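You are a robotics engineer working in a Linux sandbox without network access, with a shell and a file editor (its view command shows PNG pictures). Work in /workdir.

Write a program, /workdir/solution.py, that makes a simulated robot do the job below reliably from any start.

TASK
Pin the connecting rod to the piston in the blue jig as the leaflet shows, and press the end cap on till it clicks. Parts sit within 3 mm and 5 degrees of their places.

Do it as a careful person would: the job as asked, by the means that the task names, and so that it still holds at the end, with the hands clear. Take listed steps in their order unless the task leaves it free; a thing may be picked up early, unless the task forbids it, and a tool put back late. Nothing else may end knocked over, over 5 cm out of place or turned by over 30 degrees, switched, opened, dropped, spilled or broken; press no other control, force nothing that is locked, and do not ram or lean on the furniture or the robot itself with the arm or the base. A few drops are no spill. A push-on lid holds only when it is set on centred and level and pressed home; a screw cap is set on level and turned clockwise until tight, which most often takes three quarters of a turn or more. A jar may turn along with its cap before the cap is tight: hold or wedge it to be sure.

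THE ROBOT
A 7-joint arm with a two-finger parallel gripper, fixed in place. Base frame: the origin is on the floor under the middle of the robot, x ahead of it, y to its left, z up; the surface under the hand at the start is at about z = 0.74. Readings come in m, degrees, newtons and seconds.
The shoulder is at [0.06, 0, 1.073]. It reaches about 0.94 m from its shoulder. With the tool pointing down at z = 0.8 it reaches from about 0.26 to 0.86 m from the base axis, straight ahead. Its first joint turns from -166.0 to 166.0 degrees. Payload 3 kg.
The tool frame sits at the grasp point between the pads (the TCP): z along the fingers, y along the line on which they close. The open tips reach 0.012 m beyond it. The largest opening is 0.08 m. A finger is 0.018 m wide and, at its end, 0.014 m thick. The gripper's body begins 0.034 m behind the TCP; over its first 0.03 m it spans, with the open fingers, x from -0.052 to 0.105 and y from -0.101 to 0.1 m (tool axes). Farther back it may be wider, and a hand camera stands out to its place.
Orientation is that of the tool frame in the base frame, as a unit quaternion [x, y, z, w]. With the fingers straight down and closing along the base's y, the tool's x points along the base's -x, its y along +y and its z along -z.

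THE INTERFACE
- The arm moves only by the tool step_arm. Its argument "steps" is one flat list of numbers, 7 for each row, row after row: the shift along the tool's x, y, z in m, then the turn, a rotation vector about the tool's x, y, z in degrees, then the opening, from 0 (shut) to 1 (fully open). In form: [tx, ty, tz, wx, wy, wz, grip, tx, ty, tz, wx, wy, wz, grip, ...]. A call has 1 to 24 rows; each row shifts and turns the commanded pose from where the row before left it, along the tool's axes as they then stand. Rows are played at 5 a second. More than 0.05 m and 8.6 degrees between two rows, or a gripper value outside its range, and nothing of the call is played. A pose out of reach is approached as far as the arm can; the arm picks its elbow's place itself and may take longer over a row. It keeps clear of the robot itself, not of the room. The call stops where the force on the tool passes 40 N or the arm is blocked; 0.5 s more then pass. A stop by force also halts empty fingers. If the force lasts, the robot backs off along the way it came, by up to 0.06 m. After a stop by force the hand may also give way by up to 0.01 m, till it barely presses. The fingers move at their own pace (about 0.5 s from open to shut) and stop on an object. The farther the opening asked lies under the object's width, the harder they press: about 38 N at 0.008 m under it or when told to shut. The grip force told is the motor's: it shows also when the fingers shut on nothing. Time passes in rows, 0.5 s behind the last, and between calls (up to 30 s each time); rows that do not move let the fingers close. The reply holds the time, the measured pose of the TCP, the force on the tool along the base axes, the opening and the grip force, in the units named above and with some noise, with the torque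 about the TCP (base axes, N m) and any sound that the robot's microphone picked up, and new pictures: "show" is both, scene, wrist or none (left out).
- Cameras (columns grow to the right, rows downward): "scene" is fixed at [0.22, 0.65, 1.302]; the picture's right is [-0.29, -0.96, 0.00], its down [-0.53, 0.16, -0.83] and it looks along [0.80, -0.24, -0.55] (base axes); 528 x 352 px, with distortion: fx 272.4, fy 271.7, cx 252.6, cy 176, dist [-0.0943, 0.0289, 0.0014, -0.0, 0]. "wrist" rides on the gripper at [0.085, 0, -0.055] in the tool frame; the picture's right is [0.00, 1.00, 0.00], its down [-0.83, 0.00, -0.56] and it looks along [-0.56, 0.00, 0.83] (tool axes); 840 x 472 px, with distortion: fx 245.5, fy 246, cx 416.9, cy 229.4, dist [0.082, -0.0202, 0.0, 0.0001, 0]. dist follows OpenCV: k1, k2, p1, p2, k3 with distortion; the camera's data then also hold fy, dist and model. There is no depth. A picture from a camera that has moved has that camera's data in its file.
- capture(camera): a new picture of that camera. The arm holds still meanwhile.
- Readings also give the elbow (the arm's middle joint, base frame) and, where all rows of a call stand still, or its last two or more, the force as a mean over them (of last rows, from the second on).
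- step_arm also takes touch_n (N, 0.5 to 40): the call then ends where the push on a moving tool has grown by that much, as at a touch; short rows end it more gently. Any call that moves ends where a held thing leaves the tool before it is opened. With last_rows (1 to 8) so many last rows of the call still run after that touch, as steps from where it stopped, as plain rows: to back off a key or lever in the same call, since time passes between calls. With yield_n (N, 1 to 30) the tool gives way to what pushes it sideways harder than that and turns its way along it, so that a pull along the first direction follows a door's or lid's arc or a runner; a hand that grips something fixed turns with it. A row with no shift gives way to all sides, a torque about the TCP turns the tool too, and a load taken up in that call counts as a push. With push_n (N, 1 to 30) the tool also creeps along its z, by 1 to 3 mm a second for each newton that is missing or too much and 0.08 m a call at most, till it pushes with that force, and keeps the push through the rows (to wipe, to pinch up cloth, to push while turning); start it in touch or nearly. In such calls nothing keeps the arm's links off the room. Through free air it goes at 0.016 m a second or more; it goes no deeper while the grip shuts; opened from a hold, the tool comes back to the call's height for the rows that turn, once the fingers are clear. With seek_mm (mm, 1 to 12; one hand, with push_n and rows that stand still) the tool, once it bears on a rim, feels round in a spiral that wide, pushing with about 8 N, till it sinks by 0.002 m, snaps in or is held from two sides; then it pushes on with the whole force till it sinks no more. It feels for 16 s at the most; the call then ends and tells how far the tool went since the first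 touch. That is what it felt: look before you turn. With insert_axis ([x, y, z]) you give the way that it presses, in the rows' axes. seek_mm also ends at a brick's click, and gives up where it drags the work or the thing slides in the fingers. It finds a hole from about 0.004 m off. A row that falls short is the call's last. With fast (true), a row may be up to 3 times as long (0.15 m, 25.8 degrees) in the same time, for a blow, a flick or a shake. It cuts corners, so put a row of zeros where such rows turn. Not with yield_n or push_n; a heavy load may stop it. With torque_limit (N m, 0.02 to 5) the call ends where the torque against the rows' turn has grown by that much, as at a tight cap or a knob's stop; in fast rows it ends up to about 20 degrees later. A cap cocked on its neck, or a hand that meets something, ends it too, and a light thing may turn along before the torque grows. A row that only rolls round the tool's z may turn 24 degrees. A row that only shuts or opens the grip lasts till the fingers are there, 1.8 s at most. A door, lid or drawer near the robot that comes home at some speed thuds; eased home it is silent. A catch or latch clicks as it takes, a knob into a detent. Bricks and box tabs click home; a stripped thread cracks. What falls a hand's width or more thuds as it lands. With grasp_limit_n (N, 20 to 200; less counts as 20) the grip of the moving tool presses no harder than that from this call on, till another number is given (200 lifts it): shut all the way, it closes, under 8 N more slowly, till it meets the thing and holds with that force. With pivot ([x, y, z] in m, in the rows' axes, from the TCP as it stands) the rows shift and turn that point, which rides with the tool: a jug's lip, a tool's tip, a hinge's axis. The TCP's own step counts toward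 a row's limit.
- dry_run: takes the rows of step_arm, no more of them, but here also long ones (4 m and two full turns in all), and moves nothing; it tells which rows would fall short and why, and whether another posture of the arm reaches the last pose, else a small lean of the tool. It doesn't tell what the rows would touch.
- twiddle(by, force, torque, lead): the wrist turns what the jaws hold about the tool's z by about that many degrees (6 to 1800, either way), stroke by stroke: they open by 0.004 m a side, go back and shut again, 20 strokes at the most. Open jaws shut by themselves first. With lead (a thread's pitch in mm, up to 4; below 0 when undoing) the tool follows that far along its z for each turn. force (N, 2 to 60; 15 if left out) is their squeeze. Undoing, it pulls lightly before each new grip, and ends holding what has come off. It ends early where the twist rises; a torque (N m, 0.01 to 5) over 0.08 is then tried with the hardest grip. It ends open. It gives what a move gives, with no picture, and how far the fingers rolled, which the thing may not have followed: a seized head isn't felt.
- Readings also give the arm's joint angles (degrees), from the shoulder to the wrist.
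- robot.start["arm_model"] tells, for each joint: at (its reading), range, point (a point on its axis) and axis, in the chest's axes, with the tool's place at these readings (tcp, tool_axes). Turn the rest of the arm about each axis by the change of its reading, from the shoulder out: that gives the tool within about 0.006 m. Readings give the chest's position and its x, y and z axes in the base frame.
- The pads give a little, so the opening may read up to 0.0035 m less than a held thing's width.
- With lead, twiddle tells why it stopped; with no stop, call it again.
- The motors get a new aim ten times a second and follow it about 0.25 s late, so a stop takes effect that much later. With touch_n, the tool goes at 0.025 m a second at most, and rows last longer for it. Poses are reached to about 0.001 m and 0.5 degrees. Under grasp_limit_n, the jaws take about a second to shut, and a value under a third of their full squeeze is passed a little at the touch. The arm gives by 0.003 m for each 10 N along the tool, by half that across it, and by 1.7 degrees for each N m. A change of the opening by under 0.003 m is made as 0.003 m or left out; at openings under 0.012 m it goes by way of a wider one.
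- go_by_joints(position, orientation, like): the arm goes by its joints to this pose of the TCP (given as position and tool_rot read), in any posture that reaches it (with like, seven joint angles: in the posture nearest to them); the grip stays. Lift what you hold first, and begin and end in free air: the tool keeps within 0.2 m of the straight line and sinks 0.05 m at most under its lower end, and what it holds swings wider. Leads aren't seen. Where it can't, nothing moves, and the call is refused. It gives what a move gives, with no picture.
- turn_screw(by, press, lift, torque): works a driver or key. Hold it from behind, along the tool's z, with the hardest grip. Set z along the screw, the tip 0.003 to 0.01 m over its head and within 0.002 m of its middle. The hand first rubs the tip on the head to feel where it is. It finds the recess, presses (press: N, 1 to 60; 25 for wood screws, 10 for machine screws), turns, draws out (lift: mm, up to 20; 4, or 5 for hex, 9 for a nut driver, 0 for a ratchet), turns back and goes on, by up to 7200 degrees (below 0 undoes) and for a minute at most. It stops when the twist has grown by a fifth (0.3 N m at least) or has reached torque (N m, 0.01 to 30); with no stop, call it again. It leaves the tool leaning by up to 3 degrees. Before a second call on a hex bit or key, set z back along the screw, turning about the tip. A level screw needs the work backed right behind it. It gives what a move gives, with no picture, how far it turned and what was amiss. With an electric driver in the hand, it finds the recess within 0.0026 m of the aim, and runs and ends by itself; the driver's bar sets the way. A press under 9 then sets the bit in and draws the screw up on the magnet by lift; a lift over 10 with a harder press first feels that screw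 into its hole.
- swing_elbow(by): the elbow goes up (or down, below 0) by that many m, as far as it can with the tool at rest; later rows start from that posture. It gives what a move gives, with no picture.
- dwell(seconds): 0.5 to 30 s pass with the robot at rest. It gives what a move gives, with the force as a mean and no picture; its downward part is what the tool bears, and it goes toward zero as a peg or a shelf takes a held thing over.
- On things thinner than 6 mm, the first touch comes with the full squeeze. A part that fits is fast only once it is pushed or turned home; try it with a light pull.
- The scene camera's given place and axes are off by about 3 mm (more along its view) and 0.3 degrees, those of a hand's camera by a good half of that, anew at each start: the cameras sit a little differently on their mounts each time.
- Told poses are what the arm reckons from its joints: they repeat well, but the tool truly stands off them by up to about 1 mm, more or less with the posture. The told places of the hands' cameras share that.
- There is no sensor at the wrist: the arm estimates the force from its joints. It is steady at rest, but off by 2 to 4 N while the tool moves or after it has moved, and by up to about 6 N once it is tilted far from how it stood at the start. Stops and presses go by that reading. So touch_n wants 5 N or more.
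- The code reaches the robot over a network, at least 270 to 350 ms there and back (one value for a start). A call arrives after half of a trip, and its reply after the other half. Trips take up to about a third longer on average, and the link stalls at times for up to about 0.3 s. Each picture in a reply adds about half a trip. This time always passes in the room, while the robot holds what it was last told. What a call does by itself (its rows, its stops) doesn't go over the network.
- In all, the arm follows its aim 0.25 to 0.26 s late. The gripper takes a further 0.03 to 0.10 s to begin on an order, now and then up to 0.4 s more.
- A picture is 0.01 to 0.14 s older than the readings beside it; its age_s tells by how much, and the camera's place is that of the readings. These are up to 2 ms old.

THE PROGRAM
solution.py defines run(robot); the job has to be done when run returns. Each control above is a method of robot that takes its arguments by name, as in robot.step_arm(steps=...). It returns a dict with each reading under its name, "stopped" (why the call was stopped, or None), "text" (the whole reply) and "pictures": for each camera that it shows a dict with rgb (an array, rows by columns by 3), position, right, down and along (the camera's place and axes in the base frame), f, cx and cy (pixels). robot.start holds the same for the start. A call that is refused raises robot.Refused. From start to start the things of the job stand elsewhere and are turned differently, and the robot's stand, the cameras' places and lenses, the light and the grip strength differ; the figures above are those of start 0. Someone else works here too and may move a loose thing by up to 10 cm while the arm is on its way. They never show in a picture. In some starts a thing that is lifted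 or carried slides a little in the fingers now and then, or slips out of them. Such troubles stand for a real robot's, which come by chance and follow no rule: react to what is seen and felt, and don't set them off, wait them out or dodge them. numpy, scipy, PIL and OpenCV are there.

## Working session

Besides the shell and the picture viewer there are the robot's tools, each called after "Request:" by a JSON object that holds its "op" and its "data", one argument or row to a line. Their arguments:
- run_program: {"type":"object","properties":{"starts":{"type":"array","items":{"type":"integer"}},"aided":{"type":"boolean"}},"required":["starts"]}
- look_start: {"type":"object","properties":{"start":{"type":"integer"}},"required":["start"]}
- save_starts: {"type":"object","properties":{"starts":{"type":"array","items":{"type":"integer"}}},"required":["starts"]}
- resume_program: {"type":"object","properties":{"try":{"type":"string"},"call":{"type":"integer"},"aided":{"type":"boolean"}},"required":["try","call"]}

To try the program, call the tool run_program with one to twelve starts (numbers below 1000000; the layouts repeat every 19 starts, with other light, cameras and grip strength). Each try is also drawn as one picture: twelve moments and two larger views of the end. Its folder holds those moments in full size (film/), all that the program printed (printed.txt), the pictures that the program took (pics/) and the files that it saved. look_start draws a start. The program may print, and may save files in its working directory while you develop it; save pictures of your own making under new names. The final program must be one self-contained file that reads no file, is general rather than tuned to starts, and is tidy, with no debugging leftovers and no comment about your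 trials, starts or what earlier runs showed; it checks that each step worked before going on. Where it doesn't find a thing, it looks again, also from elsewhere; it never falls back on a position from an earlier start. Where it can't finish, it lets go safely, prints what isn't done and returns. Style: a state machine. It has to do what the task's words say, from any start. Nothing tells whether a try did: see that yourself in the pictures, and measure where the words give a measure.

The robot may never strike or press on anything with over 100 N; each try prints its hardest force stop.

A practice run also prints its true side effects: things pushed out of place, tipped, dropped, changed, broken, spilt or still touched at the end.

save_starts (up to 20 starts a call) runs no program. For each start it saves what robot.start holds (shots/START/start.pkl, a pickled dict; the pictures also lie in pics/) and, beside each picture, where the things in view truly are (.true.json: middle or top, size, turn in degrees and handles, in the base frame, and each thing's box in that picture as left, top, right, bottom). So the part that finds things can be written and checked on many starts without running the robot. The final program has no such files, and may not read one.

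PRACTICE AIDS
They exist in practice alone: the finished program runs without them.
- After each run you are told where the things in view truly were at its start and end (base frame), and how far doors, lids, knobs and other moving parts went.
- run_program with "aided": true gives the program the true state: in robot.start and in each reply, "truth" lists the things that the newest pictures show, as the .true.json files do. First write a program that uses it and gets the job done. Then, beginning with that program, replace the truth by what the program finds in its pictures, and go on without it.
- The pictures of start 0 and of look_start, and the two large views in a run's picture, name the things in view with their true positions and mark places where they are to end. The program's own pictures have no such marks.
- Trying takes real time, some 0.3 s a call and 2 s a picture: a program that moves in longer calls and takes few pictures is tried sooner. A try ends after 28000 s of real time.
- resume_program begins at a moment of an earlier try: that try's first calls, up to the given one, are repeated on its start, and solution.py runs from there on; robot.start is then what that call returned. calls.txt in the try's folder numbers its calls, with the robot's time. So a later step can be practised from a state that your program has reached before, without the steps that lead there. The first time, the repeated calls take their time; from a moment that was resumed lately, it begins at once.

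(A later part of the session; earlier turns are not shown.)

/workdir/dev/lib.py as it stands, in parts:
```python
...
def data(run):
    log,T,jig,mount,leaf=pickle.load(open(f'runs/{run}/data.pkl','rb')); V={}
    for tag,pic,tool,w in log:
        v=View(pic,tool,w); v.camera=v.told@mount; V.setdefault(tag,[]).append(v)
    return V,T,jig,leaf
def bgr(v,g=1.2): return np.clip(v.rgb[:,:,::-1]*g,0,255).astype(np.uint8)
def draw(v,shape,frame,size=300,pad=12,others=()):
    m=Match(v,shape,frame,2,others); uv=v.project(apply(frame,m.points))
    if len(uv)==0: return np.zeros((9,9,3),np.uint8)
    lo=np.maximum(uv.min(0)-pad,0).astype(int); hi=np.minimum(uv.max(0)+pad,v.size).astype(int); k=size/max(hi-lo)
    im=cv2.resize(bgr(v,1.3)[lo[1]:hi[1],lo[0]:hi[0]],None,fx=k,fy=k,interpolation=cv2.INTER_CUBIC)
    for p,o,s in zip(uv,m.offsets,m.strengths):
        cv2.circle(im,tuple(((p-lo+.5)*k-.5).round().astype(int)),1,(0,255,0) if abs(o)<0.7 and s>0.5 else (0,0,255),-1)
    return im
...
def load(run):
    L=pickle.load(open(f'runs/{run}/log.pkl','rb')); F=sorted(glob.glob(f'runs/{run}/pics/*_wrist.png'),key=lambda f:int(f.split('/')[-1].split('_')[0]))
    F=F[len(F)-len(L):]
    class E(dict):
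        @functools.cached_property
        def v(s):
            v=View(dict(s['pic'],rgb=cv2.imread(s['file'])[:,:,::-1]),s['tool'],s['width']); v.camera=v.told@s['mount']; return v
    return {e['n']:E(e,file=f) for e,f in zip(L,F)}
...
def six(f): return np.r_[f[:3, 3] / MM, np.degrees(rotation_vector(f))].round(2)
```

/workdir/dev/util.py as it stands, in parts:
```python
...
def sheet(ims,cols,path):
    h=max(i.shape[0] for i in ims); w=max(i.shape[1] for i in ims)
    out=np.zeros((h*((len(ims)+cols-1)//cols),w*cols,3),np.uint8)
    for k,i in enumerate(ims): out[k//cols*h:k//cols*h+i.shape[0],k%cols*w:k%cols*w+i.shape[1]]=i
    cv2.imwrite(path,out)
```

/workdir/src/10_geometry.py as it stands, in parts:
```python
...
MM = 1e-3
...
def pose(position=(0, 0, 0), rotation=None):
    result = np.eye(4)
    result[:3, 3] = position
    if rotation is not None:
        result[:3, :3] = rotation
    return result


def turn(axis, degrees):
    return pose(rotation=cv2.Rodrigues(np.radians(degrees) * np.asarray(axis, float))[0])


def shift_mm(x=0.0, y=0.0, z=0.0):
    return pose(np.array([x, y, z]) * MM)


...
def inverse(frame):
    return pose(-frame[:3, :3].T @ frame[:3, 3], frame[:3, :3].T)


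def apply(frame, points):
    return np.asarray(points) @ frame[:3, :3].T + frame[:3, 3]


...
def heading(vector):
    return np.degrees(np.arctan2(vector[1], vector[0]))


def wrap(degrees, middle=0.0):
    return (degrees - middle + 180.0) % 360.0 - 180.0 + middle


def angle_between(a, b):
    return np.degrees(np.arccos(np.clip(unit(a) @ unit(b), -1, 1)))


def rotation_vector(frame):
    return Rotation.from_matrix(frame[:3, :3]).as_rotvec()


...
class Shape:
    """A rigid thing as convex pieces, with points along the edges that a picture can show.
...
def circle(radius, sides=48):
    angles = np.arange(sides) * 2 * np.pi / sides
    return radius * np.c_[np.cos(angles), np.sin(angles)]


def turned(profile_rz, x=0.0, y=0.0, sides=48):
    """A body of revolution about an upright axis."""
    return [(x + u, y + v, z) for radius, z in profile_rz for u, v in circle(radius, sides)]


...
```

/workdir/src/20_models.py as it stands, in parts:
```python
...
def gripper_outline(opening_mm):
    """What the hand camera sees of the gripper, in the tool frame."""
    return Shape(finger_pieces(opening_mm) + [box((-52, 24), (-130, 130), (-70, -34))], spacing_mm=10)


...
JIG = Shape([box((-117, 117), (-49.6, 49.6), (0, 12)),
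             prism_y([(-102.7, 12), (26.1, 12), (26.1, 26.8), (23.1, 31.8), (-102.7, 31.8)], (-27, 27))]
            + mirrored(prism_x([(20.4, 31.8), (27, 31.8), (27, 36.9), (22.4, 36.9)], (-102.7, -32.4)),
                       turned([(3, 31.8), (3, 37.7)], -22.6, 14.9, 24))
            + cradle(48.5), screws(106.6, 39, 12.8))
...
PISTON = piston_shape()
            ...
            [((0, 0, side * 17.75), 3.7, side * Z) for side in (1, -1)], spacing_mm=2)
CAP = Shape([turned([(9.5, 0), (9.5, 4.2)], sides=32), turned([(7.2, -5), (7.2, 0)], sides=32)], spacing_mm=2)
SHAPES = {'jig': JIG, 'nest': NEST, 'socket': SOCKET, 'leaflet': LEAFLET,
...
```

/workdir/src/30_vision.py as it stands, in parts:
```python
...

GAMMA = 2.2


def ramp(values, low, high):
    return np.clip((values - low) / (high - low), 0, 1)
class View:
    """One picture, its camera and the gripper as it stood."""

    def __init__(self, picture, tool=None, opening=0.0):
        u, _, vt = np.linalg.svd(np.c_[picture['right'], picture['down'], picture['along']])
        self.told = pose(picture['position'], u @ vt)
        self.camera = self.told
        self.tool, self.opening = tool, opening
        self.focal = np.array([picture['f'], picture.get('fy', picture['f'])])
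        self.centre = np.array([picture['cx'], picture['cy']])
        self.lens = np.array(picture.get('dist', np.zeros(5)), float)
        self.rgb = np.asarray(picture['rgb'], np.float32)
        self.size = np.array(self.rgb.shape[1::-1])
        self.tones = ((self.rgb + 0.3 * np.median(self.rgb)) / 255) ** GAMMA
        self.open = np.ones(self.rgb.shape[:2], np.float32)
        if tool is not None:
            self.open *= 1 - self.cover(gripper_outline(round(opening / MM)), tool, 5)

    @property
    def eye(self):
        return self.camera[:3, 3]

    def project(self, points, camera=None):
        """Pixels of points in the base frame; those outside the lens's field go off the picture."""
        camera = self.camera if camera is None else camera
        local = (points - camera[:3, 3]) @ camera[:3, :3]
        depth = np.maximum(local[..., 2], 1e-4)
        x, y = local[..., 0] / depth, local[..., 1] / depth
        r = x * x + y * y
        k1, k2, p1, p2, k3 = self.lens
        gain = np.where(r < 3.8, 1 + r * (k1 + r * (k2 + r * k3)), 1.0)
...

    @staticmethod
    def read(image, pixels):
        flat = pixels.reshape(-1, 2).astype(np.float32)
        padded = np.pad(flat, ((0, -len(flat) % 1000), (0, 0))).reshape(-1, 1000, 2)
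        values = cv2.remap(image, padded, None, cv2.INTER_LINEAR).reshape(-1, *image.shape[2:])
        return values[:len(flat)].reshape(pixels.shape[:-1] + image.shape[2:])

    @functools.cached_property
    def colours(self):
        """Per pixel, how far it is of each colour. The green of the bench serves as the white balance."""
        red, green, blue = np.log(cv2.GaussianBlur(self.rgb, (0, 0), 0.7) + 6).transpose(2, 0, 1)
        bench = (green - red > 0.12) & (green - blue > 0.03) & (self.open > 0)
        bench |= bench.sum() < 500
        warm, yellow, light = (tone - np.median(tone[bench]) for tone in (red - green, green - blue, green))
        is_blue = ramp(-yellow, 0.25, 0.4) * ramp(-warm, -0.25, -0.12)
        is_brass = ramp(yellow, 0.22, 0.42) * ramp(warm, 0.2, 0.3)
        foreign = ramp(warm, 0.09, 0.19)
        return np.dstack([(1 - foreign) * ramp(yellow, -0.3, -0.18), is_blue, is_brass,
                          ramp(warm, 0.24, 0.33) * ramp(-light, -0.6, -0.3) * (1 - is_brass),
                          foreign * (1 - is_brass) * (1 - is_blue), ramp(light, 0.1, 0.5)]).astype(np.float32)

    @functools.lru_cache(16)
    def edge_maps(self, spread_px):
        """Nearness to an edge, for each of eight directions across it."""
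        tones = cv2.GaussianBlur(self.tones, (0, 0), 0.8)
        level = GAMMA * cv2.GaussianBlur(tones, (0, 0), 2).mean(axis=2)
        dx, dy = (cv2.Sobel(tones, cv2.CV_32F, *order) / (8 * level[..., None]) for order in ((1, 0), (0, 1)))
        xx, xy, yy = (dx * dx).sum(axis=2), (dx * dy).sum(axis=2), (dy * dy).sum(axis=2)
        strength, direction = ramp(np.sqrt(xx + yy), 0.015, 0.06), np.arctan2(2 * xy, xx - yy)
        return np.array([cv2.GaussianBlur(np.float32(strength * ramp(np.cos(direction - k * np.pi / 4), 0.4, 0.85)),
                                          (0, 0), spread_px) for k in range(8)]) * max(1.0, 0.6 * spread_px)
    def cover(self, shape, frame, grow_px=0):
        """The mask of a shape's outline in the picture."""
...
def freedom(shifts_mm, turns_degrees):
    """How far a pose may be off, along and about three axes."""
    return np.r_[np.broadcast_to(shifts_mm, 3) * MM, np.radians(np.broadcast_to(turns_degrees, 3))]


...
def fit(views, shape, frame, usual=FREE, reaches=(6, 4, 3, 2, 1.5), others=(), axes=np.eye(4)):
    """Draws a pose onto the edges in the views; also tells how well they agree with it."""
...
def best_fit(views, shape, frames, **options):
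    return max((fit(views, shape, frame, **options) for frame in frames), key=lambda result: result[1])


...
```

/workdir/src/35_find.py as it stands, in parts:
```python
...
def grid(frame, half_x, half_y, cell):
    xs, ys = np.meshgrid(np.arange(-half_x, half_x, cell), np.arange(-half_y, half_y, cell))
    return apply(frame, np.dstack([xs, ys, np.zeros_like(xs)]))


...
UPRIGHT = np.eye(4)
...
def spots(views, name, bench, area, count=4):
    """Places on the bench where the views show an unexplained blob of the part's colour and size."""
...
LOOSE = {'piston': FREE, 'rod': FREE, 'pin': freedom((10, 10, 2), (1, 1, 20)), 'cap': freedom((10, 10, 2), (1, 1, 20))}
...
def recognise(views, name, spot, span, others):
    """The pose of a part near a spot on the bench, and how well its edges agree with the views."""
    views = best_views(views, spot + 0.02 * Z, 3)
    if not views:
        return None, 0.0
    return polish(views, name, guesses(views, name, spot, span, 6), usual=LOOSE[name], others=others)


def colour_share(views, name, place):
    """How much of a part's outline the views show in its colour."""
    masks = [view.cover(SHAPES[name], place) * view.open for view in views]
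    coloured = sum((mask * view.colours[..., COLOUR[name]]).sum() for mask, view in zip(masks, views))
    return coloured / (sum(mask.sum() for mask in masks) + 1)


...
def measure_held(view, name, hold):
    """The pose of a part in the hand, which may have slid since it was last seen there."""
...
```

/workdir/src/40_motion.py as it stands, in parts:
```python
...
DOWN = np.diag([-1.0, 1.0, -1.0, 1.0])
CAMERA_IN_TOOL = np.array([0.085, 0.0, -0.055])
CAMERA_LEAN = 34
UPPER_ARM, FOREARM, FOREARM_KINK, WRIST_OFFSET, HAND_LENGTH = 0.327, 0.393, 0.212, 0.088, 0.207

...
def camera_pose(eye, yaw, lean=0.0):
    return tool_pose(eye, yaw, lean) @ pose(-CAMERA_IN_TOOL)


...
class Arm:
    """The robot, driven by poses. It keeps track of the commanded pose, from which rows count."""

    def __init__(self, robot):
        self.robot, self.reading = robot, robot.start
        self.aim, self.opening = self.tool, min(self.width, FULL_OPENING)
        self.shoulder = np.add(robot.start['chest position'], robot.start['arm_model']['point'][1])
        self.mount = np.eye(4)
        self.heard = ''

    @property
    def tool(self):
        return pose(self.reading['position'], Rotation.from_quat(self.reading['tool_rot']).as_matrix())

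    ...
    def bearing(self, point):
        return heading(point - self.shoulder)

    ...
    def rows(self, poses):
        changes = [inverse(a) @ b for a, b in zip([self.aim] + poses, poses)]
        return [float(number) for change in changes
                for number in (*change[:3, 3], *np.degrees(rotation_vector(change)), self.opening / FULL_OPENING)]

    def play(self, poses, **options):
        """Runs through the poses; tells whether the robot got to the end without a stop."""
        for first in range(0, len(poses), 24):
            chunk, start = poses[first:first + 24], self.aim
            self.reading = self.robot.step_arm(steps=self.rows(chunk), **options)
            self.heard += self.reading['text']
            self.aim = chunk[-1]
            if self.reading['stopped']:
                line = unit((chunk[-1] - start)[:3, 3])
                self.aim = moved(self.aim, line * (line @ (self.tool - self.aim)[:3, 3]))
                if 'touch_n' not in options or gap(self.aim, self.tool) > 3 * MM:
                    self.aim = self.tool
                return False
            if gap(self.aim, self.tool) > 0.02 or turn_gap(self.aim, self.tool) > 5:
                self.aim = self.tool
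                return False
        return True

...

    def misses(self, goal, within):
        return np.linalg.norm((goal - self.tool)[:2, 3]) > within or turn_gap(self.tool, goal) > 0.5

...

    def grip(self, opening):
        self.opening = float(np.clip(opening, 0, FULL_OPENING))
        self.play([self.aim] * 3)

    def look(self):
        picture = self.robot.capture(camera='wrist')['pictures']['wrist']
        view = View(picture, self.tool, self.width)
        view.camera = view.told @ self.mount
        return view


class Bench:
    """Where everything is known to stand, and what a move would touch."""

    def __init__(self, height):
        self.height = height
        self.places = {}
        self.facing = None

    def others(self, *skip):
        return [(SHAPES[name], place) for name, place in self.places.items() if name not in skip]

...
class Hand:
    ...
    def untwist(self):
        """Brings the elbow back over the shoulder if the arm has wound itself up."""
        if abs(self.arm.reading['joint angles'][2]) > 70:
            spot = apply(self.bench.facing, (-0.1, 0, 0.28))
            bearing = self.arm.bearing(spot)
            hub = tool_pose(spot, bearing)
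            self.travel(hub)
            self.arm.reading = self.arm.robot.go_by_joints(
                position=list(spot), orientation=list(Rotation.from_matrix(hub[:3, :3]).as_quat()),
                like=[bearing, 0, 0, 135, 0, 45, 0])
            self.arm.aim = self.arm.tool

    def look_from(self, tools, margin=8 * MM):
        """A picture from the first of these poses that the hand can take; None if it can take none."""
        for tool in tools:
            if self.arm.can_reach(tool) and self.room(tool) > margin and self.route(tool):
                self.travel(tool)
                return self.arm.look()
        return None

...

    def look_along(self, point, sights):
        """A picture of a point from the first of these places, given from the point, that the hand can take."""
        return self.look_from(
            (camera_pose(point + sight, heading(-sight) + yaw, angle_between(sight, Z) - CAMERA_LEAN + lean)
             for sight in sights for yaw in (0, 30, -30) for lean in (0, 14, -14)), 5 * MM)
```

```bash
cd /workdir && python - <<'E'
p='src/20_models.py'; s=open(p).read()
s=s.replace("turned([(7.2, -5), (7.2, 0)], sides=32)], spacing_mm=2)","turned([(5, -5), (7, -3), (7, 0)], sides=32)],\n            spacing_mm=2)")
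open(p,'w').write(s)
E
cat > dev/x.py <<'E'
exec(open('dev/lib.py').read())
ims=[]
for run in ['014_start0','014_start10','014_start12','013_start15']:
    L=load(run)
    es=[e for e in L.values() if e['state'] in('pick:cap','locate:cap') and not e['load']]
    P=es[-1]['places']['cap']; J=es[-1]['places']['jig']
    P2,q=fit([e.v for e in es],CAP,P,LOOSE['cap'])
    print(run,q,(P2[2,3]-J[2,3])/MM,six(inverse(P)@P2))
    for e in es[-4:]: ims.append(draw(e.v,CAP,P2,size=200,pad=8))
    es=[e for e in L.values() if e['state'].startswith('check_pin')]
    for e in es:
        v=e.v; F=e['places']['piston']@shift_mm(-1,0,16.6)
        g=np.linspace(-12,12,200)*MM
        pts=apply(F,np.dstack([*np.meshgrid(g,g),np.zeros((200,200))]))
        ims.append(np.clip(v.read(v.rgb,v.project(pts))[:,:,::-1]*1.3,0,255).astype(np.uint8))
sheet(ims,6,'pics/a.png')
L=load('014_start7')
es=[e for e in L.values() if e['state'].startswith('survey')]
last=[e for e in L.values() if e['state'].startswith('locate')][0]
V=[e.v for e in es]
for v in V: v.camera=v.told@last['mount']
print({k:six(p) for k,p in last['places'].items()})
b=Bench(last['places']['jig'][2,3]); b.places={k:p for k,p in last['places'].items() if k!='pin'}; b.facing=pose(b.places['jig'][:3,3])
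for s in spots(V,'pin',b,(b.facing,0.36,0.5),8):
    p,q=recognise(V,'pin',s,0.006,b.others()); print(s,q,None if p is None else (six(p),colour_share(V,'pin',p)))
sheet([bgr(v) for v in V[2:8]],2,'pics/b.png')
E
python dev/x.py
```

```text
014_start0 0.7359256424237274 4.518365244457145 [ 0.01 -0.04  0.37 -0.06 -0.19  1.42]
014_start10 0.8067463894668987 4.360296180434098 [ 0.02  0.03 -0.27  0.08 -0.02  2.45]
014_start12 0.7432205469730575 4.451392868891069 [-0.07 -0.06  0.33 -0.19 -0.1   2.29]
013_start15 0.8055225659001619 4.427917895670874 [ 0.31 -0.1  -0.38 -0.21 -0.14 -3.98]
{'jig': array([634.86, 182.24, 739.86,  -0.11,  -0.01,  89.99]), 'leaflet': array([870.5 , 209.18, 739.89,   0.  ,   0.  ,   0.97]), 'nest': array([634.79, 410.58, 739.88,  -0.1 ,  -0.01,  89.98]), 'socket': array([599.83, -15.43, 740.04,  -0.11,  -0.01,  89.99]), 'piston': array([797.18, 153.99, 764.24,   7.17,  -7.92,  82.49]), 'rod': array([ 737.4 , -161.3 ,  747.61,    0.34,    0.35,  134.32]), 'cap': array([454.03, 155.6 , 743.65,  -0.06,   0.01,  -1.6 ]), 'pin': array([875.1 ,  13.38, 747.31, -70.18,  68.5 ,  70.39])}
[0.7469 0.0142 0.7399] 0.7433447706142529 (array([747.05,  14.93, 757.66,   0.01,  -0.24,   1.  ]), np.float32(0.30333441))
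[0.8709 0.0022 0.7399] 0.47690470600300106 (array([875.1 ,  13.39, 747.32, -70.15,  68.52,  70.36]), np.float32(0.9893486))
[0.3249 0.2362 0.7399] 0.09089595459226327 (array([325.83, 232.74, 757.56,   0.04,   0.01,  -0.3 ]), np.float32(0.05514734))
[0.3229 0.0722 0.7399] 0.13712809967618886 (array([326.37,  73.6 , 757.56,  -0.04,  -0.05,   0.08]), np.float32(0.045467276))
[0.8489 0.0402 0.7399] 0.3928052678312029 (array([856.01,  34.33, 748.24, -70.17,  68.65,  70.21]), np.float32(0.26818302))
[0.3249 0.2922 0.7399] 0.10342110577899086 (array([326.14, 291.61, 747.  , -11.72,  89.42,  11.72]), np.float32(0.0))
[ 0.3249 -0.0978  0.7399] 0.1578428573337459 (array([322.05, -98.77, 746.98, -12.05,  89.49,  12.03]), np.float32(0.0))
[0.8889 0.0002 0.7399] 0.5048488328131232 (array([ 887.97,    5.4 ,  746.41, -121.06,   12.73,  120.84]), np.float32(0.9948245))
```

View /workdir/pics/a.png

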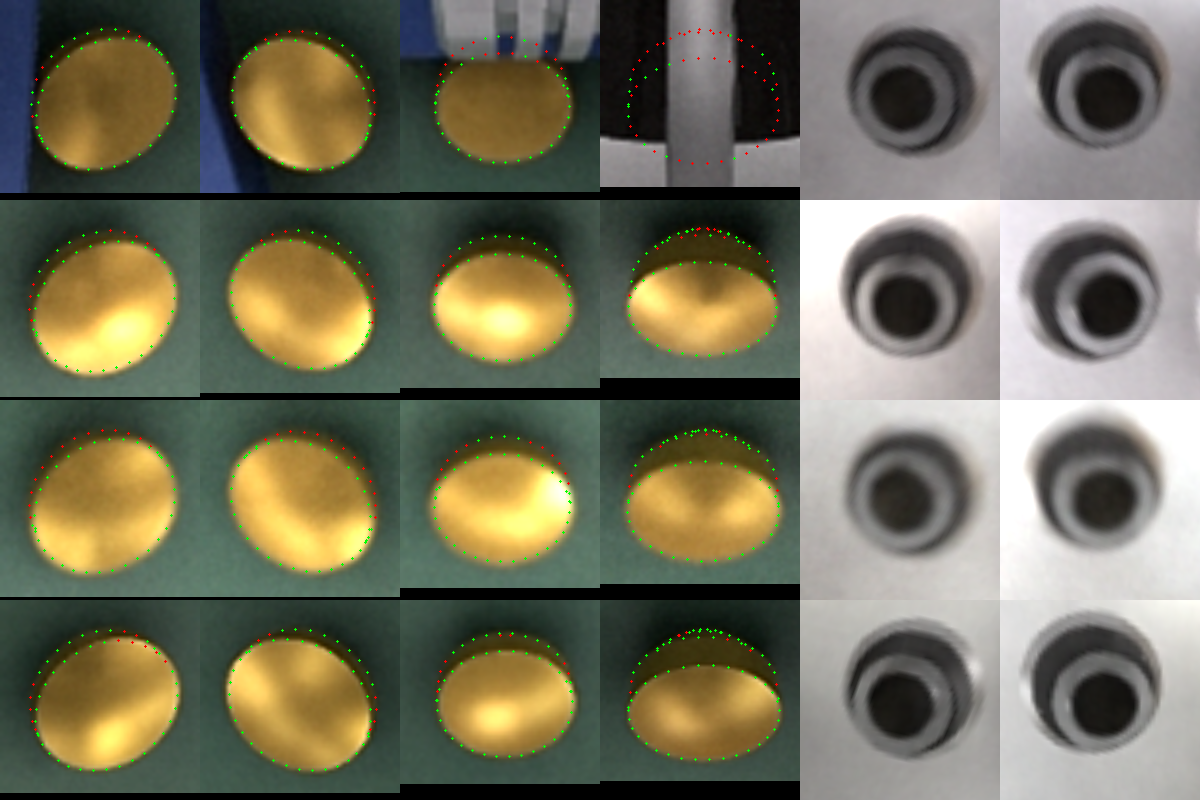

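View /workdir/pics/b.png

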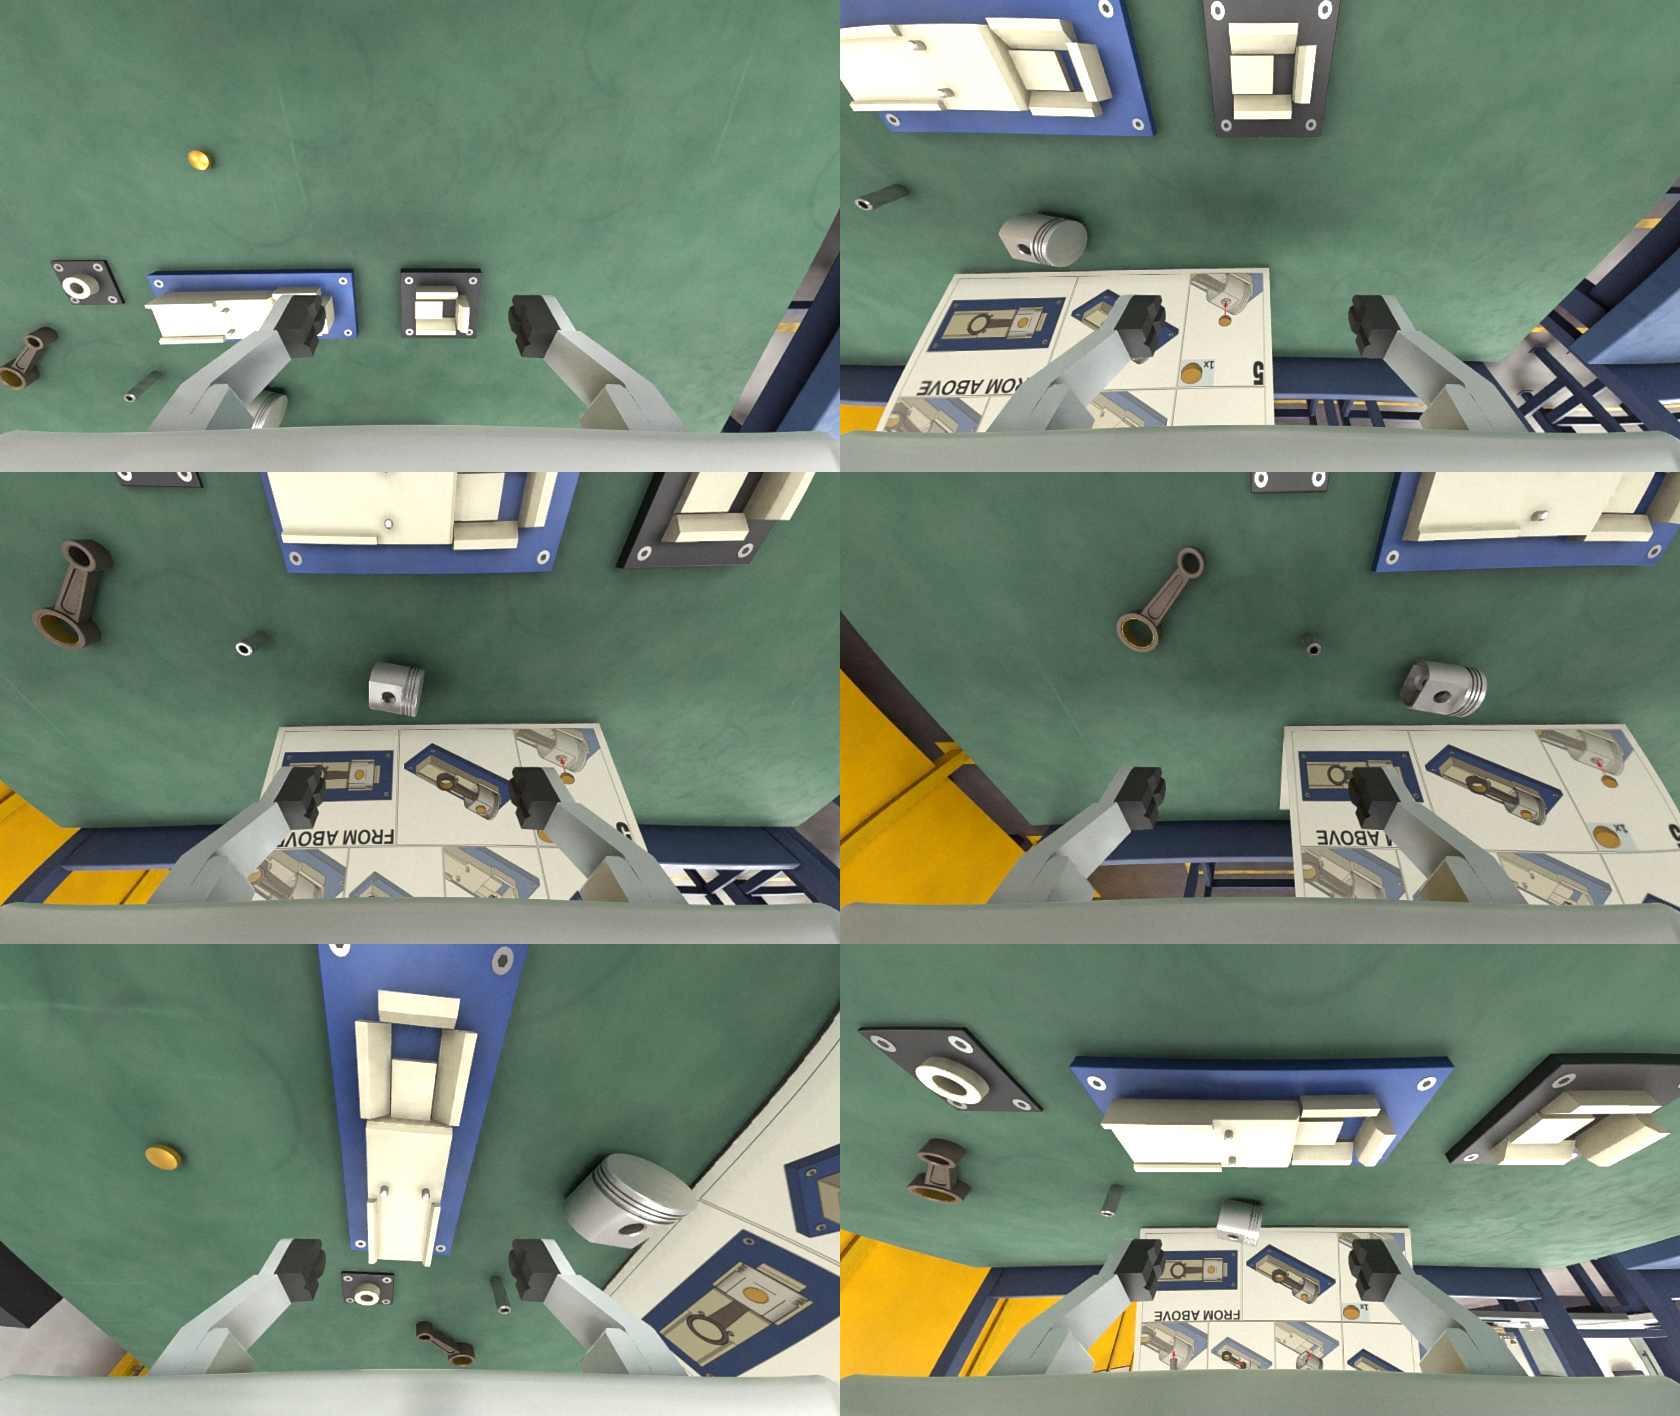

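```bash
cd /workdir && python - <<'E'
def edit(p,pairs):
    s=open(p).read()
    for a,b in pairs:
        assert a in s,(p,a)
        s=s.replace(a,b)
    open(p,'w').write(s)
edit('src/20_models.py',[("""CAP = Shape([turned([(9.5, 0), (9.5, 4.2)], sides=32), turned([(5, -5), (7, -3), (7, 0)], sides=32)],
            spacing_mm=2)""","""CAP = Shape([turned([(9.5, 0), (9.5, 4.2), (3, 5.4)], sides=32), turned([(5.2, -4.5), (7, -2.7), (7, 0)], sides=32)],
            spacing_mm=2)""")])
edit('src/30_vision.py',[("""GAMMA = 2.2
""","""GAMMA = 2.2
CAMERA_LEAN = 34.22
CAMERA_IN_TOOL = shift_mm(85, 0, -55) @ turn(Y, -CAMERA_LEAN) @ turn(Z, 90)
"""),
('''    """One picture, its camera and the gripper as it stood."""

    def __init__(self, picture, tool=None, opening=0.0):''','''    """One picture and its camera; for the hand camera also the tool's pose and the gripper's opening."""

    def __init__(self, picture, opening=None):'''),
("self.tool, self.opening = tool, opening","self.tool, self.opening = self.told @ inverse(CAMERA_IN_TOOL), opening"),
("""        if tool is not None:
            self.open *= 1 - self.cover(gripper_outline(round(opening / MM)), tool, 5)""","""        if opening is not None:
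            self.open *= 1 - self.cover(gripper_outline(round(opening / MM)), self.tool, 5)"""),
('''    @functools.lru_cache(16)
    def edge_maps''','''    @functools.cached_property
    def light(self):
        return np.log(cv2.GaussianBlur(self.rgb.mean(axis=2), (0, 0), 0.6) + 6)

    @functools.lru_cache(16)
    def edge_maps'''),
])
edit('src/40_motion.py',[("""CAMERA_IN_TOOL = np.array([0.085, 0.0, -0.055])
CAMERA_LEAN = 34
""",""),
("pose(-CAMERA_IN_TOOL)","pose(-CAMERA_IN_TOOL[:3, 3])"),
('''    """The robot, driven by poses. It keeps track of the commanded pose, from which rows count."""
''','''    """The robot, driven by poses. It keeps track of the commanded pose, from which rows count.

    Position readings are shifted so that they agree with the place given for the hand camera.
    """
'''),
("""        self.robot, self.reading = robot, robot.start
""","""        self.robot, self.reading = robot, robot.start
        self.offset = View(robot.start['pictures']['wrist']).tool[:3, 3] - robot.start['position']
"""),
("""        self.heard = ''
""","""        self.sounds = []
"""),
("pose(self.reading['position'], Rotation","pose(self.reading['position'] + self.offset, Rotation"),
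("""    @property
    def force(self):
        return np.array(self.reading.get('mean force') or self.reading['ft_force'])

""",""),
("self.heard += self.reading['text']","self.sounds.append(str(self.reading.get('heard')))"),
])
s=open('src/40_motion.py').read()
a=s.index("    def misses(self"); b=s.index("    def grip(self")
s=s[:a]+'''    def seek_hole(self, push_n, radius_mm):
        """Feels round for a hole under the held thing and pushes it in."""
        self.reading = self.robot.step_arm(steps=self.rows([self.aim] * 3), push_n=push_n, seek_mm=radius_mm,
                                           insert_axis=[float(part) for part in -self.aim[2, :3]])
        self.aim = self.tool

'''+s[b:]
a=s.index("    def look(self)"); b=s.index("class Bench")
s=s[:a]+'''    def look(self):
        view = View(self.robot.capture(camera='wrist')['pictures']['wrist'], self.width)
        view.camera = view.told @ self.mount
        return view


'''+s[b:]
a=s.index("    def look_along(self")
s=s[:a]+'''    def look_along(self, point, sight):
        """A picture of a point from a place that is given from the point."""
        return self.look_from(
            (camera_pose(point + sight, heading(-sight) + yaw, angle_between(sight, Z) - CAMERA_LEAN + lean)
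             for yaw in (0, 30, -30) for lean in (0, 14, -14)), 5 * MM)

    def look_into(self, mouth):
        """Close pictures into a hole whose axis is the z of a frame, one after another."""
        point = mouth[:3, 3]
        for distance, slant in itertools.product((0.062, 0.08), (25, 38, 50)):
            sights = [distance * (mouth @ turn(Z, around) @ turn(Y, slant))[:3, 2] for around in range(0, 360, 45)]
            for sight in sorted(sights, key=lambda sight: abs(wrap(heading(-sight) - self.arm.bearing(point) - 20))):
                view = self.look_along(point, sight) if angle_between(sight, Z) < 62 else None
                if view:
                    yield view
'''
s=s.replace("""position=list(spot), orientation=list(Rotation.from_matrix(hub[:3, :3]).as_quat()),
                like=[bearing, 0, 0, 135, 0, 45, 0])""","""position=spot.tolist(), orientation=Rotation.from_matrix(hub[:3, :3]).as_quat().tolist(),
                like=[float(bearing), 0, 0, 135, 0, 45, 0])""")
open('src/40_motion.py','w').write(s)
s=open('src/35_find.py').read()
s+='''

def rim_steps(view, frame, radius_mm):
    """The step in brightness outward across a circle, from -1 to 1, for each small shift and all round it."""
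    shifts = grid(UPRIGHT, 0.95 * MM, 0.95 * MM, 0.15 * MM).reshape(-1, 1, 3)
    inner, outer = (view.read(view.light, view.project(apply(frame, shifts + np.c_[ring, np.zeros(len(ring))] * MM)))
                    for ring in (circle(radius_mm - 0.3, 36), circle(radius_mm + 0.3, 36)))
    return np.clip((outer - inner) / 0.2, -1, 1)


def circlip_sign(view, piston):
    """Above 0 if the mouth on the piston's z side shows the circlip's two rims, below 0 if the open chamfer's."""
    def rim(radius_mm, height_mm):
        return np.abs(rim_steps(view, piston @ shift_mm(z=height_mm), radius_mm)).mean(axis=1)

    circlip = rim(7.2, 20.6) + rim(5.7, 20.5) - rim(6.45, 20.5) - rim(8.25, 21.1)
    chamfer = rim(7.2, 19.9) + rim(8.25, 21.1) - rim(6.2, 20.5) - rim(9.2, 21.1)
    return circlip.max() - chamfer.max()


def pin_end(views, piston):
    """The height in mm over the piston's axis at which the pin's dark hole shows best, and how well."""
    def merit(height_mm):
        frame = piston @ shift_mm(z=height_mm)
        return np.mean([rim_steps(view, frame, 3.9).mean(axis=1) for view in views], axis=0).max()

    return max(((height, merit(height)) for height in np.arange(12, 54, 0.5)), key=lambda item: item[1])
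'''
open('src/35_find.py','w').write(s)
edit('dev/lib.py',[("View(dict(s['pic'],rgb=cv2.imread(s['file'])[:,:,::-1]),s['tool'],s['width'])","View(dict(s['pic'],rgb=cv2.imread(s['file'])[:,:,::-1]),s['width'])"),("View(pic,tool,w)","View(pic,w)")])
E
cat > dev/x.py <<'E'
exec(open('dev/lib.py').read())
for run in ['014_start0','014_start10','014_start12','013_start15','014_start7']:
    L=load(run); print(run)
    for st in ('check_piston','check_rod','check_pin'):
        es=[e for e in L.values() if e['state'].startswith(st)][-2:]
        if not es: continue
        V=[e.v for e in es]; P,q=fit(V,PISTON,es[0]['places']['piston']@shift_mm(-1),freedom(2,3))
        print('  ',st,round(q,2),six(inverse(es[0]['places']['jig'])@P),pin_end(V,P))
    es=[e for e in L.values() if e['state'].startswith('press_cap')][-2:]
    if es:
        V=[e.v for e in es]; C,q=best_fit(V,CAP,[P@shift_mm(z=21.1+h) for h in (0,2,4,7)],usual=freedom(2,5))
        P2,q2=fit(V,PISTON,P,freedom(2,3),others=[(CAP,C)])
        print('   cap',q,six(inverse(P@shift_mm(z=21.1))@C),six(inverse(P2@shift_mm(z=21.1))@C),colour_share(V,'cap',C))
    H=None
    for n,e in L.items():
        if not e['load']: H=None; continue
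        v=e.v; name=e['load']
        if H is None:
            H=inverse(v.tool)@e['tool']@e['hold']
            if name=='piston': H=H@shift_mm(-1)
            H0=H
        H2,q=measure_held(v,name,H)
        print('    ',n,name,round(q,2),np.r_[(H2 - H0)[:3, 3] / MM, np.degrees(rotation_vector(H2 @ inverse(H0)))].round(2)); H=H2
E
python dev/x.py
```

```text
014_start0
   check_piston 0.63 [47.19  0.49 40.28 -0.2  -0.73  0.12] (np.float64(13.0), np.float32(0.46497917))
   check_rod 0.67 [47.66  0.39 40.15  0.01 -0.51 -0.12] (np.float64(17.0), np.float32(0.68099856))
   check_pin 0.66 [47.62 -0.01 40.3  -0.23 -0.63 -0.1 ] (np.float64(13.5), np.float32(1.0))
   cap 0.8849826581170348 [ 0.14 -0.55 -0.14 -0.77  0.52 -0.27] [ 0.12 -0.15 -0.05 -1.28  0.69 -0.5 ] 0.8478341
     48 piston 0.62 [-0.78 -0.32 -0.05 -0.13 -0.97 -0.14]
     50 piston 0.72 [-1.   -0.33 -0.09 -0.15 -1.31 -0.52]
     70 piston 0.64 [-0.33 -0.37 -0.62  0.1  -0.04 -0.27]
     72 piston 0.66 [-0.29 -0.43 -0.89  0.1  -0.73 -0.03]
     92 piston 0.71 [ -2.78  -0.25  -4.51  -0.55 -15.64  -0.94]
     94 piston 0.76 [ -2.17  -0.27  -4.78  -0.64 -14.29  -1.11]
     115 piston 0.63 [-0.47  0.91  0.17  0.49  0.47  0.63]
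     117 piston 0.66 [-0.37  1.1   0.    0.1   0.32  0.68]
     121 piston 0.67 [-0.47  1.17 -0.04 -0.09  0.16  0.5 ]
     127 piston 0.67 [-0.63  1.14  0.01 -0.06  0.01  0.43]
     133 piston 0.65 [-0.45  1.15 -0.   -0.12  0.24  0.4 ]
     155 rod 0.71 [-0.03  0.47 -0.19 -0.16 -0.15  0.14]
     157 rod 0.74 [ 0.    0.41 -0.34 -0.21 -0.17  0.17]
     177 rod 0.73 [ 0.33  0.87 -0.23  0.07  0.25 -1.03]
     179 rod 0.74 [ 0.34  0.96 -0.19  0.23  0.31 -1.11]
     182 rod 0.68 [ 0.36  0.96 -0.31  0.23  0.56 -1.18]
     184 rod 0.69 [ 0.39  1.05 -0.32  0.12  0.45 -1.27]
     186 rod 0.68 [ 0.43  1.   -0.3   0.03  0.94 -1.2 ]
     188 rod 0.68 [ 0.31  1.04 -0.2   0.22  0.6  -1.14]
     210 rod 0.57 [ -1.78   0.52   0.61   0.82 -11.1   -0.23]
     212 rod 0.56 [ -1.42   0.54   0.42   0.85 -10.81  -0.3 ]
     216 rod 0.64 [-0.69  0.75 -0.21 -0.18 -9.44 -0.23]
     221 rod 0.66 [-0.46  0.8  -0.36 -0.   -9.69 -0.2 ]
     225 rod 0.67 [-0.42  0.73 -0.4   0.33 -9.75 -0.14]
     227 rod 0.67 [-0.45  0.74 -0.37  0.2  -9.99 -0.15]
     229 rod 0.49 [ -0.2    0.51  -0.58   1.21 -10.92   0.32]
     250 pin 0.69 [ 0.25  0.75  0.16 -0.28  0.31  0.  ]
     253 pin 0.74 [ 0.16  0.75  0.11 -0.32 -0.13  0.  ]
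     255 pin 0.75 [ 0.21  0.75  0.12 -0.35 -0.05  0.  ]
     259 pin 0.73 [ 0.2   0.7   0.11 -0.41 -0.08  0.  ]
     320 cap 0.78 [-0.02 -0.29 -0.06 -0.06 -0.2  -0.  ]
     322 cap 0.84 [ 3.   -0.52 -2.19 -0.12  1.81 -0.01]
     328 cap 0.74 [ 2.95 -0.46 -2.38 -0.11  0.93 -0.01]
     333 cap 0.84 [ 2.86 -0.37 -2.53 -0.1   0.08 -0.01]
     339 cap 0.81 [ 2.95 -0.4  -2.42 -0.09  0.97 -0.01]
014_start10
   check_piston 0.47 [47.15  0.32 41.49  0.83  0.78 -0.49] (np.float64(26.0), np.float32(0.52532))
   check_rod 0.62 [47.71 -0.19 39.93 -0.12 -0.71 -0.15] (np.float64(16.5), np.float32(0.39413851))
   check_pin 0.64 [47.95  0.18 40.36  0.03 -0.04 -0.31] (np.float64(13.5), np.float32(1.0))
     48 piston 0.58 [-0.2  -0.34 -0.43  0.51 -0.05 -0.07]
     51 piston 0.62 [-0.23 -0.36 -0.45  0.11 -0.43  0.21]
     70 piston 0.68 [ -2.86   0.17  -3.86   0.61 -12.84   0.92]
     72 piston 0.71 [ -2.85   0.21  -3.97   0.52 -13.23   0.78]
     92 piston 0.76 [ 0.33  0.31 -0.12  0.63 -0.12  0.14]
     95 piston 0.78 [ 0.44  0.37 -0.15  0.29 -0.09  0.16]
     98 piston 0.7 [ 0.47  0.39 -0.17  0.28 -0.1   0.15]
     104 piston 0.69 [ 0.3   0.44 -0.09  0.09 -0.1   0.09]
     109 piston 0.69 [ 0.53  0.36 -0.18  0.53 -0.07  0.27]
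     138 rod 0.45 [ 0.04  0.54  0.22 -0.1  -0.62  0.14]
     140 rod 0.64 [ 0.42  0.56 -0.26 -0.    0.73  0.78]
     143 rod 0.66 [ 0.47  0.52 -0.32 -0.19  0.8   0.8 ]
     149 rod 0.64 [ 0.56  0.56 -0.35 -0.05  0.5   0.74]
     155 rod 0.66 [ 0.44  0.58 -0.31 -0.38  0.61  0.76]
     157 rod 0.61 [ 0.78  0.42 -0.48 -0.05  1.16  0.81]
     159 rod 0.49 [ 0.69  0.64 -0.35  0.56  0.26  0.55]
     181 pin 0.72 [ 0.06  0.46  0.07 -0.14  0.05 -0.  ]
     183 pin 0.78 [-0.01  0.46  0.23 -0.12  0.16  0.  ]
     189 pin 0.76 [-0.18  0.5   0.36 -0.14  0.15  0.  ]
     193 pin 0.76 [-0.28  0.46  0.44 -0.12  0.18  0.  ]
     215 cap 0.74 [ 3.32  0.37 -2.73  0.06  1.39 -0.  ]
     217 cap 0.71 [ 3.27  0.48 -2.77  0.08  1.07 -0.  ]
014_start12
   check_piston 0.58 [47.51  0.5  40.25 -0.01 -0.9  -0.23] (np.float64(15.5), np.float32(0.5598452))
   check_rod 0.6 [47.46  0.66 40.32  0.1  -0.74 -0.21] (np.float64(15.5), np.float32(0.6053271))
   check_pin 0.58 [47.6   0.38 40.39  0.29 -1.02 -0.38] (np.float64(14.0), np.float32(1.0))
   cap 0.8800959096464244 [ 0.23  0.06  0.58 -0.2   1.65  0.09] [ 0.16  0.07  0.31  0.24  1.88 -0.24] 0.8164259
     50 piston 0.64 [-0.31  0.26  0.37  0.42 -0.14  0.46]
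     52 piston 0.64 [-0.62  0.45  0.66  0.14  0.04  0.12]
     58 piston 0.69 [-0.36  0.56  0.59 -0.12  0.3  -0.03]
     63 piston 0.7 [-0.32  0.63  0.59 -0.23  0.41 -0.15]
     85 rod 0.56 [-0.57 -0.1  -0.44  0.08 -0.39 -0.35]
     88 rod 0.62 [-0.76 -0.34 -0.37  0.15 -0.49 -0.08]
     107 rod 0.7 [-0.18  0.73  0.06  0.93  0.17  0.18]
     110 rod 0.59 [-0.07  1.24 -0.41  0.65  1.02 -0.08]
     116 rod 0.63 [-0.08  1.2  -0.53 -0.33  1.21 -0.02]
     119 rod 0.62 [-0.1   1.27 -0.58  0.08  1.16 -0.09]
     125 rod 0.62 [-0.08  1.28 -0.64  0.02  1.03 -0.09]
     130 rod 0.59 [-0.07  1.18 -0.58 -0.28  0.47 -0.  ]
     132 rod 0.46 [-0.37  1.33 -0.44 -0.8  -0.67  0.16]
     153 pin 0.68 [-0.07  0.24  0.01 -0.03 -0.03  0.  ]
     156 pin 0.74 [-0.19  0.25  0.03  0.03 -0.54  0.  ]
     160 pin 0.75 [-0.05  0.27  0.01  0.05 -0.22  0.  ]
     166 pin 0.75 [ 0.01  0.25 -0.04  0.06 -0.28 -0.  ]
     189 cap 0.78 [ 3.41 -0.38 -3.24 -0.1   1.63  0.  ]
     191 cap 0.68 [ 3.48 -0.41 -3.25 -0.21  1.27  0.  ]
     197 cap 0.75 [ 3.4  -0.58 -3.29 -0.26  1.11  0.  ]
     203 cap 0.63 [ 3.46 -0.75 -3.28 -0.34  1.48  0.  ]
     209 cap 0.71 [ 6.57 -0.61 -6.03 -0.38  0.89  0.  ]
013_start15
   check_piston 0.52 [47.81  0.4  41.27  0.6  -0.7  -0.3 ] (np.float64(14.5), np.float32(0.46936515))
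   check_rod 0.65 [47.73  0.05 39.93  0.09 -0.49 -0.72] (np.float64(15.5), np.float32(0.5069316))
   check_pin 0.69 [47.53 -0.03 40.41 -0.01 -0.48 -0.12] (np.float64(14.0), np.float32(1.0))
   cap 0.8715542345012514 [ 0.24 -0.22 -0.13 -0.93  0.38 -0.47] [ 0.09 -0.1   0.07 -0.45  0.32 -0.73] 0.85341305
     46 piston 0.77 [-0.29 -0.16  0.29  0.04  0.04  0.19]
     48 piston 0.76 [-0.29 -0.12  0.28 -0.08  0.03  0.19]
     52 piston 0.79 [-0.72 -0.11  0.34 -0.13 -0.32  0.32]
     58 piston 0.77 [-0.73 -0.1   0.36 -0.12 -0.62  0.3 ]
     64 piston 0.79 [-0.72 -0.1   0.38 -0.13 -0.59  0.27]
     91 rod 0.46 [-3.52 -0.2   1.32 -2.    0.83 -0.05]
     94 rod 0.45 [-3.25 -0.34  1.07 -1.25  1.09  0.14]
     97 rod 0.45 [-3.14 -0.27  1.01 -1.04  0.85  0.33]
     101 rod 0.43 [-2.88 -0.31  0.97 -1.17  0.35  0.75]
     103 rod 0.45 [-2.56 -0.22  0.95 -0.7  -0.93  1.56]
     105 rod 0.34 [-2.27  0.27  0.82 -0.39 -1.69  1.97]
     127 pin 0.61 [-0.07  0.57  0.13 -0.26 -0.4  -0.  ]
     129 pin 0.72 [-0.21  0.77  0.26 -0.32 -0.32 -0.  ]
     135 pin 0.69 [-0.31  0.89  0.32 -0.36 -0.26 -0.  ]
     157 cap 0.8 [ 3.09 -0.42 -2.26 -0.06  1.42  0.  ]
     160 cap 0.67 [ 3.13 -0.38 -2.21 -0.02  1.55  0.  ]
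     166 cap 0.76 [ 2.96 -0.46 -2.39 -0.04  0.2  -0.  ]
     171 cap 0.73 [ 2.98 -0.53 -2.59 -0.07 -0.7  -0.  ]
     177 cap 0.74 [ 3.17 -0.6  -2.55 -0.06  0.22 -0.  ]
014_start7
   check_piston 0.66 [47.9   0.12 40.2  -0.42 -1.08 -0.68] (np.float64(14.5), np.float32(0.48488092))
   check_rod 0.66 [47.41  0.33 40.48 -0.22 -0.5  -0.45] (np.float64(16.0), np.float32(0.5339513))
     46 piston 0.6 [ 0.2  -0.03  0.3   0.7   0.21  1.11]
     48 piston 0.62 [ 0.03  0.25  0.39 -0.42  0.12 -0.39]
     50 piston 0.68 [ 0.16  0.28  0.33 -0.66  0.25 -0.56]
     52 piston 0.66 [ 0.15  0.24  0.34 -0.52  0.24 -0.51]
     54 piston 0.66 [ 0.13  0.25  0.36 -0.52  0.25 -0.52]
     78 rod 0.7 [ 0.12  0.09 -0.22 -0.85  0.07  0.22]
     80 rod 0.69 [ 0.3   0.04 -0.45  0.29 -2.48  0.58]
     83 rod 0.69 [ 0.21  0.17 -0.35  0.56 -3.11  0.6 ]
     87 rod 0.69 [ 0.19  0.16 -0.31  0.57 -3.28  0.65]
     89 rod 0.63 [ 0.2   0.   -0.26 -0.57 -4.11  0.92]
     91 rod 0.44 [ 0.19 -0.09 -0.26 -0.68 -4.47  1.02]
```

```bash
cd /workdir && cat > dev/x.py <<'E'
exec(open('dev/lib.py').read())
D=[]
for run in ['014_start0','014_start10','014_start12','013_start15']:
    L=load(run)
    es=[e for e in L.values() if e['state'] in('pick:cap','locate:cap') and not e['load']]
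    P=es[-1]['places']['cap']; J=es[-1]['places']['jig']
    if run=='014_start0': es=[e for e in es if e['state']=='locate:cap']+es[-2:]
    D.append(([e.v for e in es],P,J,[(JIG,J)]))
def ev(r,t,rt,zt):
    S=Shape([turned([(r, 0), (r, t), (3, t+1.2)], sides=32), turned([(rt, -zt), (7, -zt+7-rt), (7, 0)], sides=32)],spacing_mm=1.5)
    out=[]
    for V,P,J,o in D:
        P2,q=fit(V,S,P,LOOSE['cap'],(3,2,1.5),o); out.append((q,(P2[2,3]-J[2,3])/MM-zt))
    return np.mean(out,0).round(3)
for r in (9.4,9.5,9.6,9.7):
    print(r,[ev(r,t,5.2,4.5) for t in (3.8,4.1,4.4,4.7,5.0)])
for rt in (4.5,5.0,5.5,6):
    print(rt,[ev(9.55,4.4,rt,zt) for zt in (3.5,4,4.5,5)])
E
python dev/x.py
```

```text
9.4 [array([0.737, 0.378]), array([0.764, 0.068]), array([ 0.78 , -0.195]), array([ 0.768, -0.441]), array([ 0.737, -0.72 ])]
9.5 [array([0.75 , 0.321]), array([0.78 , 0.027]), array([ 0.788, -0.229]), array([ 0.763, -0.491]), array([ 0.727, -0.781])]
9.6 [array([0.743, 0.267]), array([ 0.762, -0.011]), array([ 0.764, -0.27 ]), array([ 0.736, -0.534]), array([ 0.699, -0.832])]
9.7 [array([0.704, 0.17 ]), array([ 0.721, -0.1  ]), array([ 0.711, -0.362]), array([ 0.683, -0.623]), array([ 0.641, -0.922])]
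4.5 [array([0.776, 0.75 ]), array([0.776, 0.249]), array([ 0.77 , -0.256]), array([ 0.776, -0.759])]
5.0 [array([0.775, 0.748]), array([0.769, 0.245]), array([ 0.775, -0.26 ]), array([ 0.773, -0.737])]
5.5 [array([0.768, 0.742]), array([0.776, 0.241]), array([ 0.773, -0.239]), array([ 0.753, -0.741])]
6 [array([0.775, 0.741]), array([0.77 , 0.263]), array([ 0.754, -0.24 ]), array([ 0.743, -0.752])]
```

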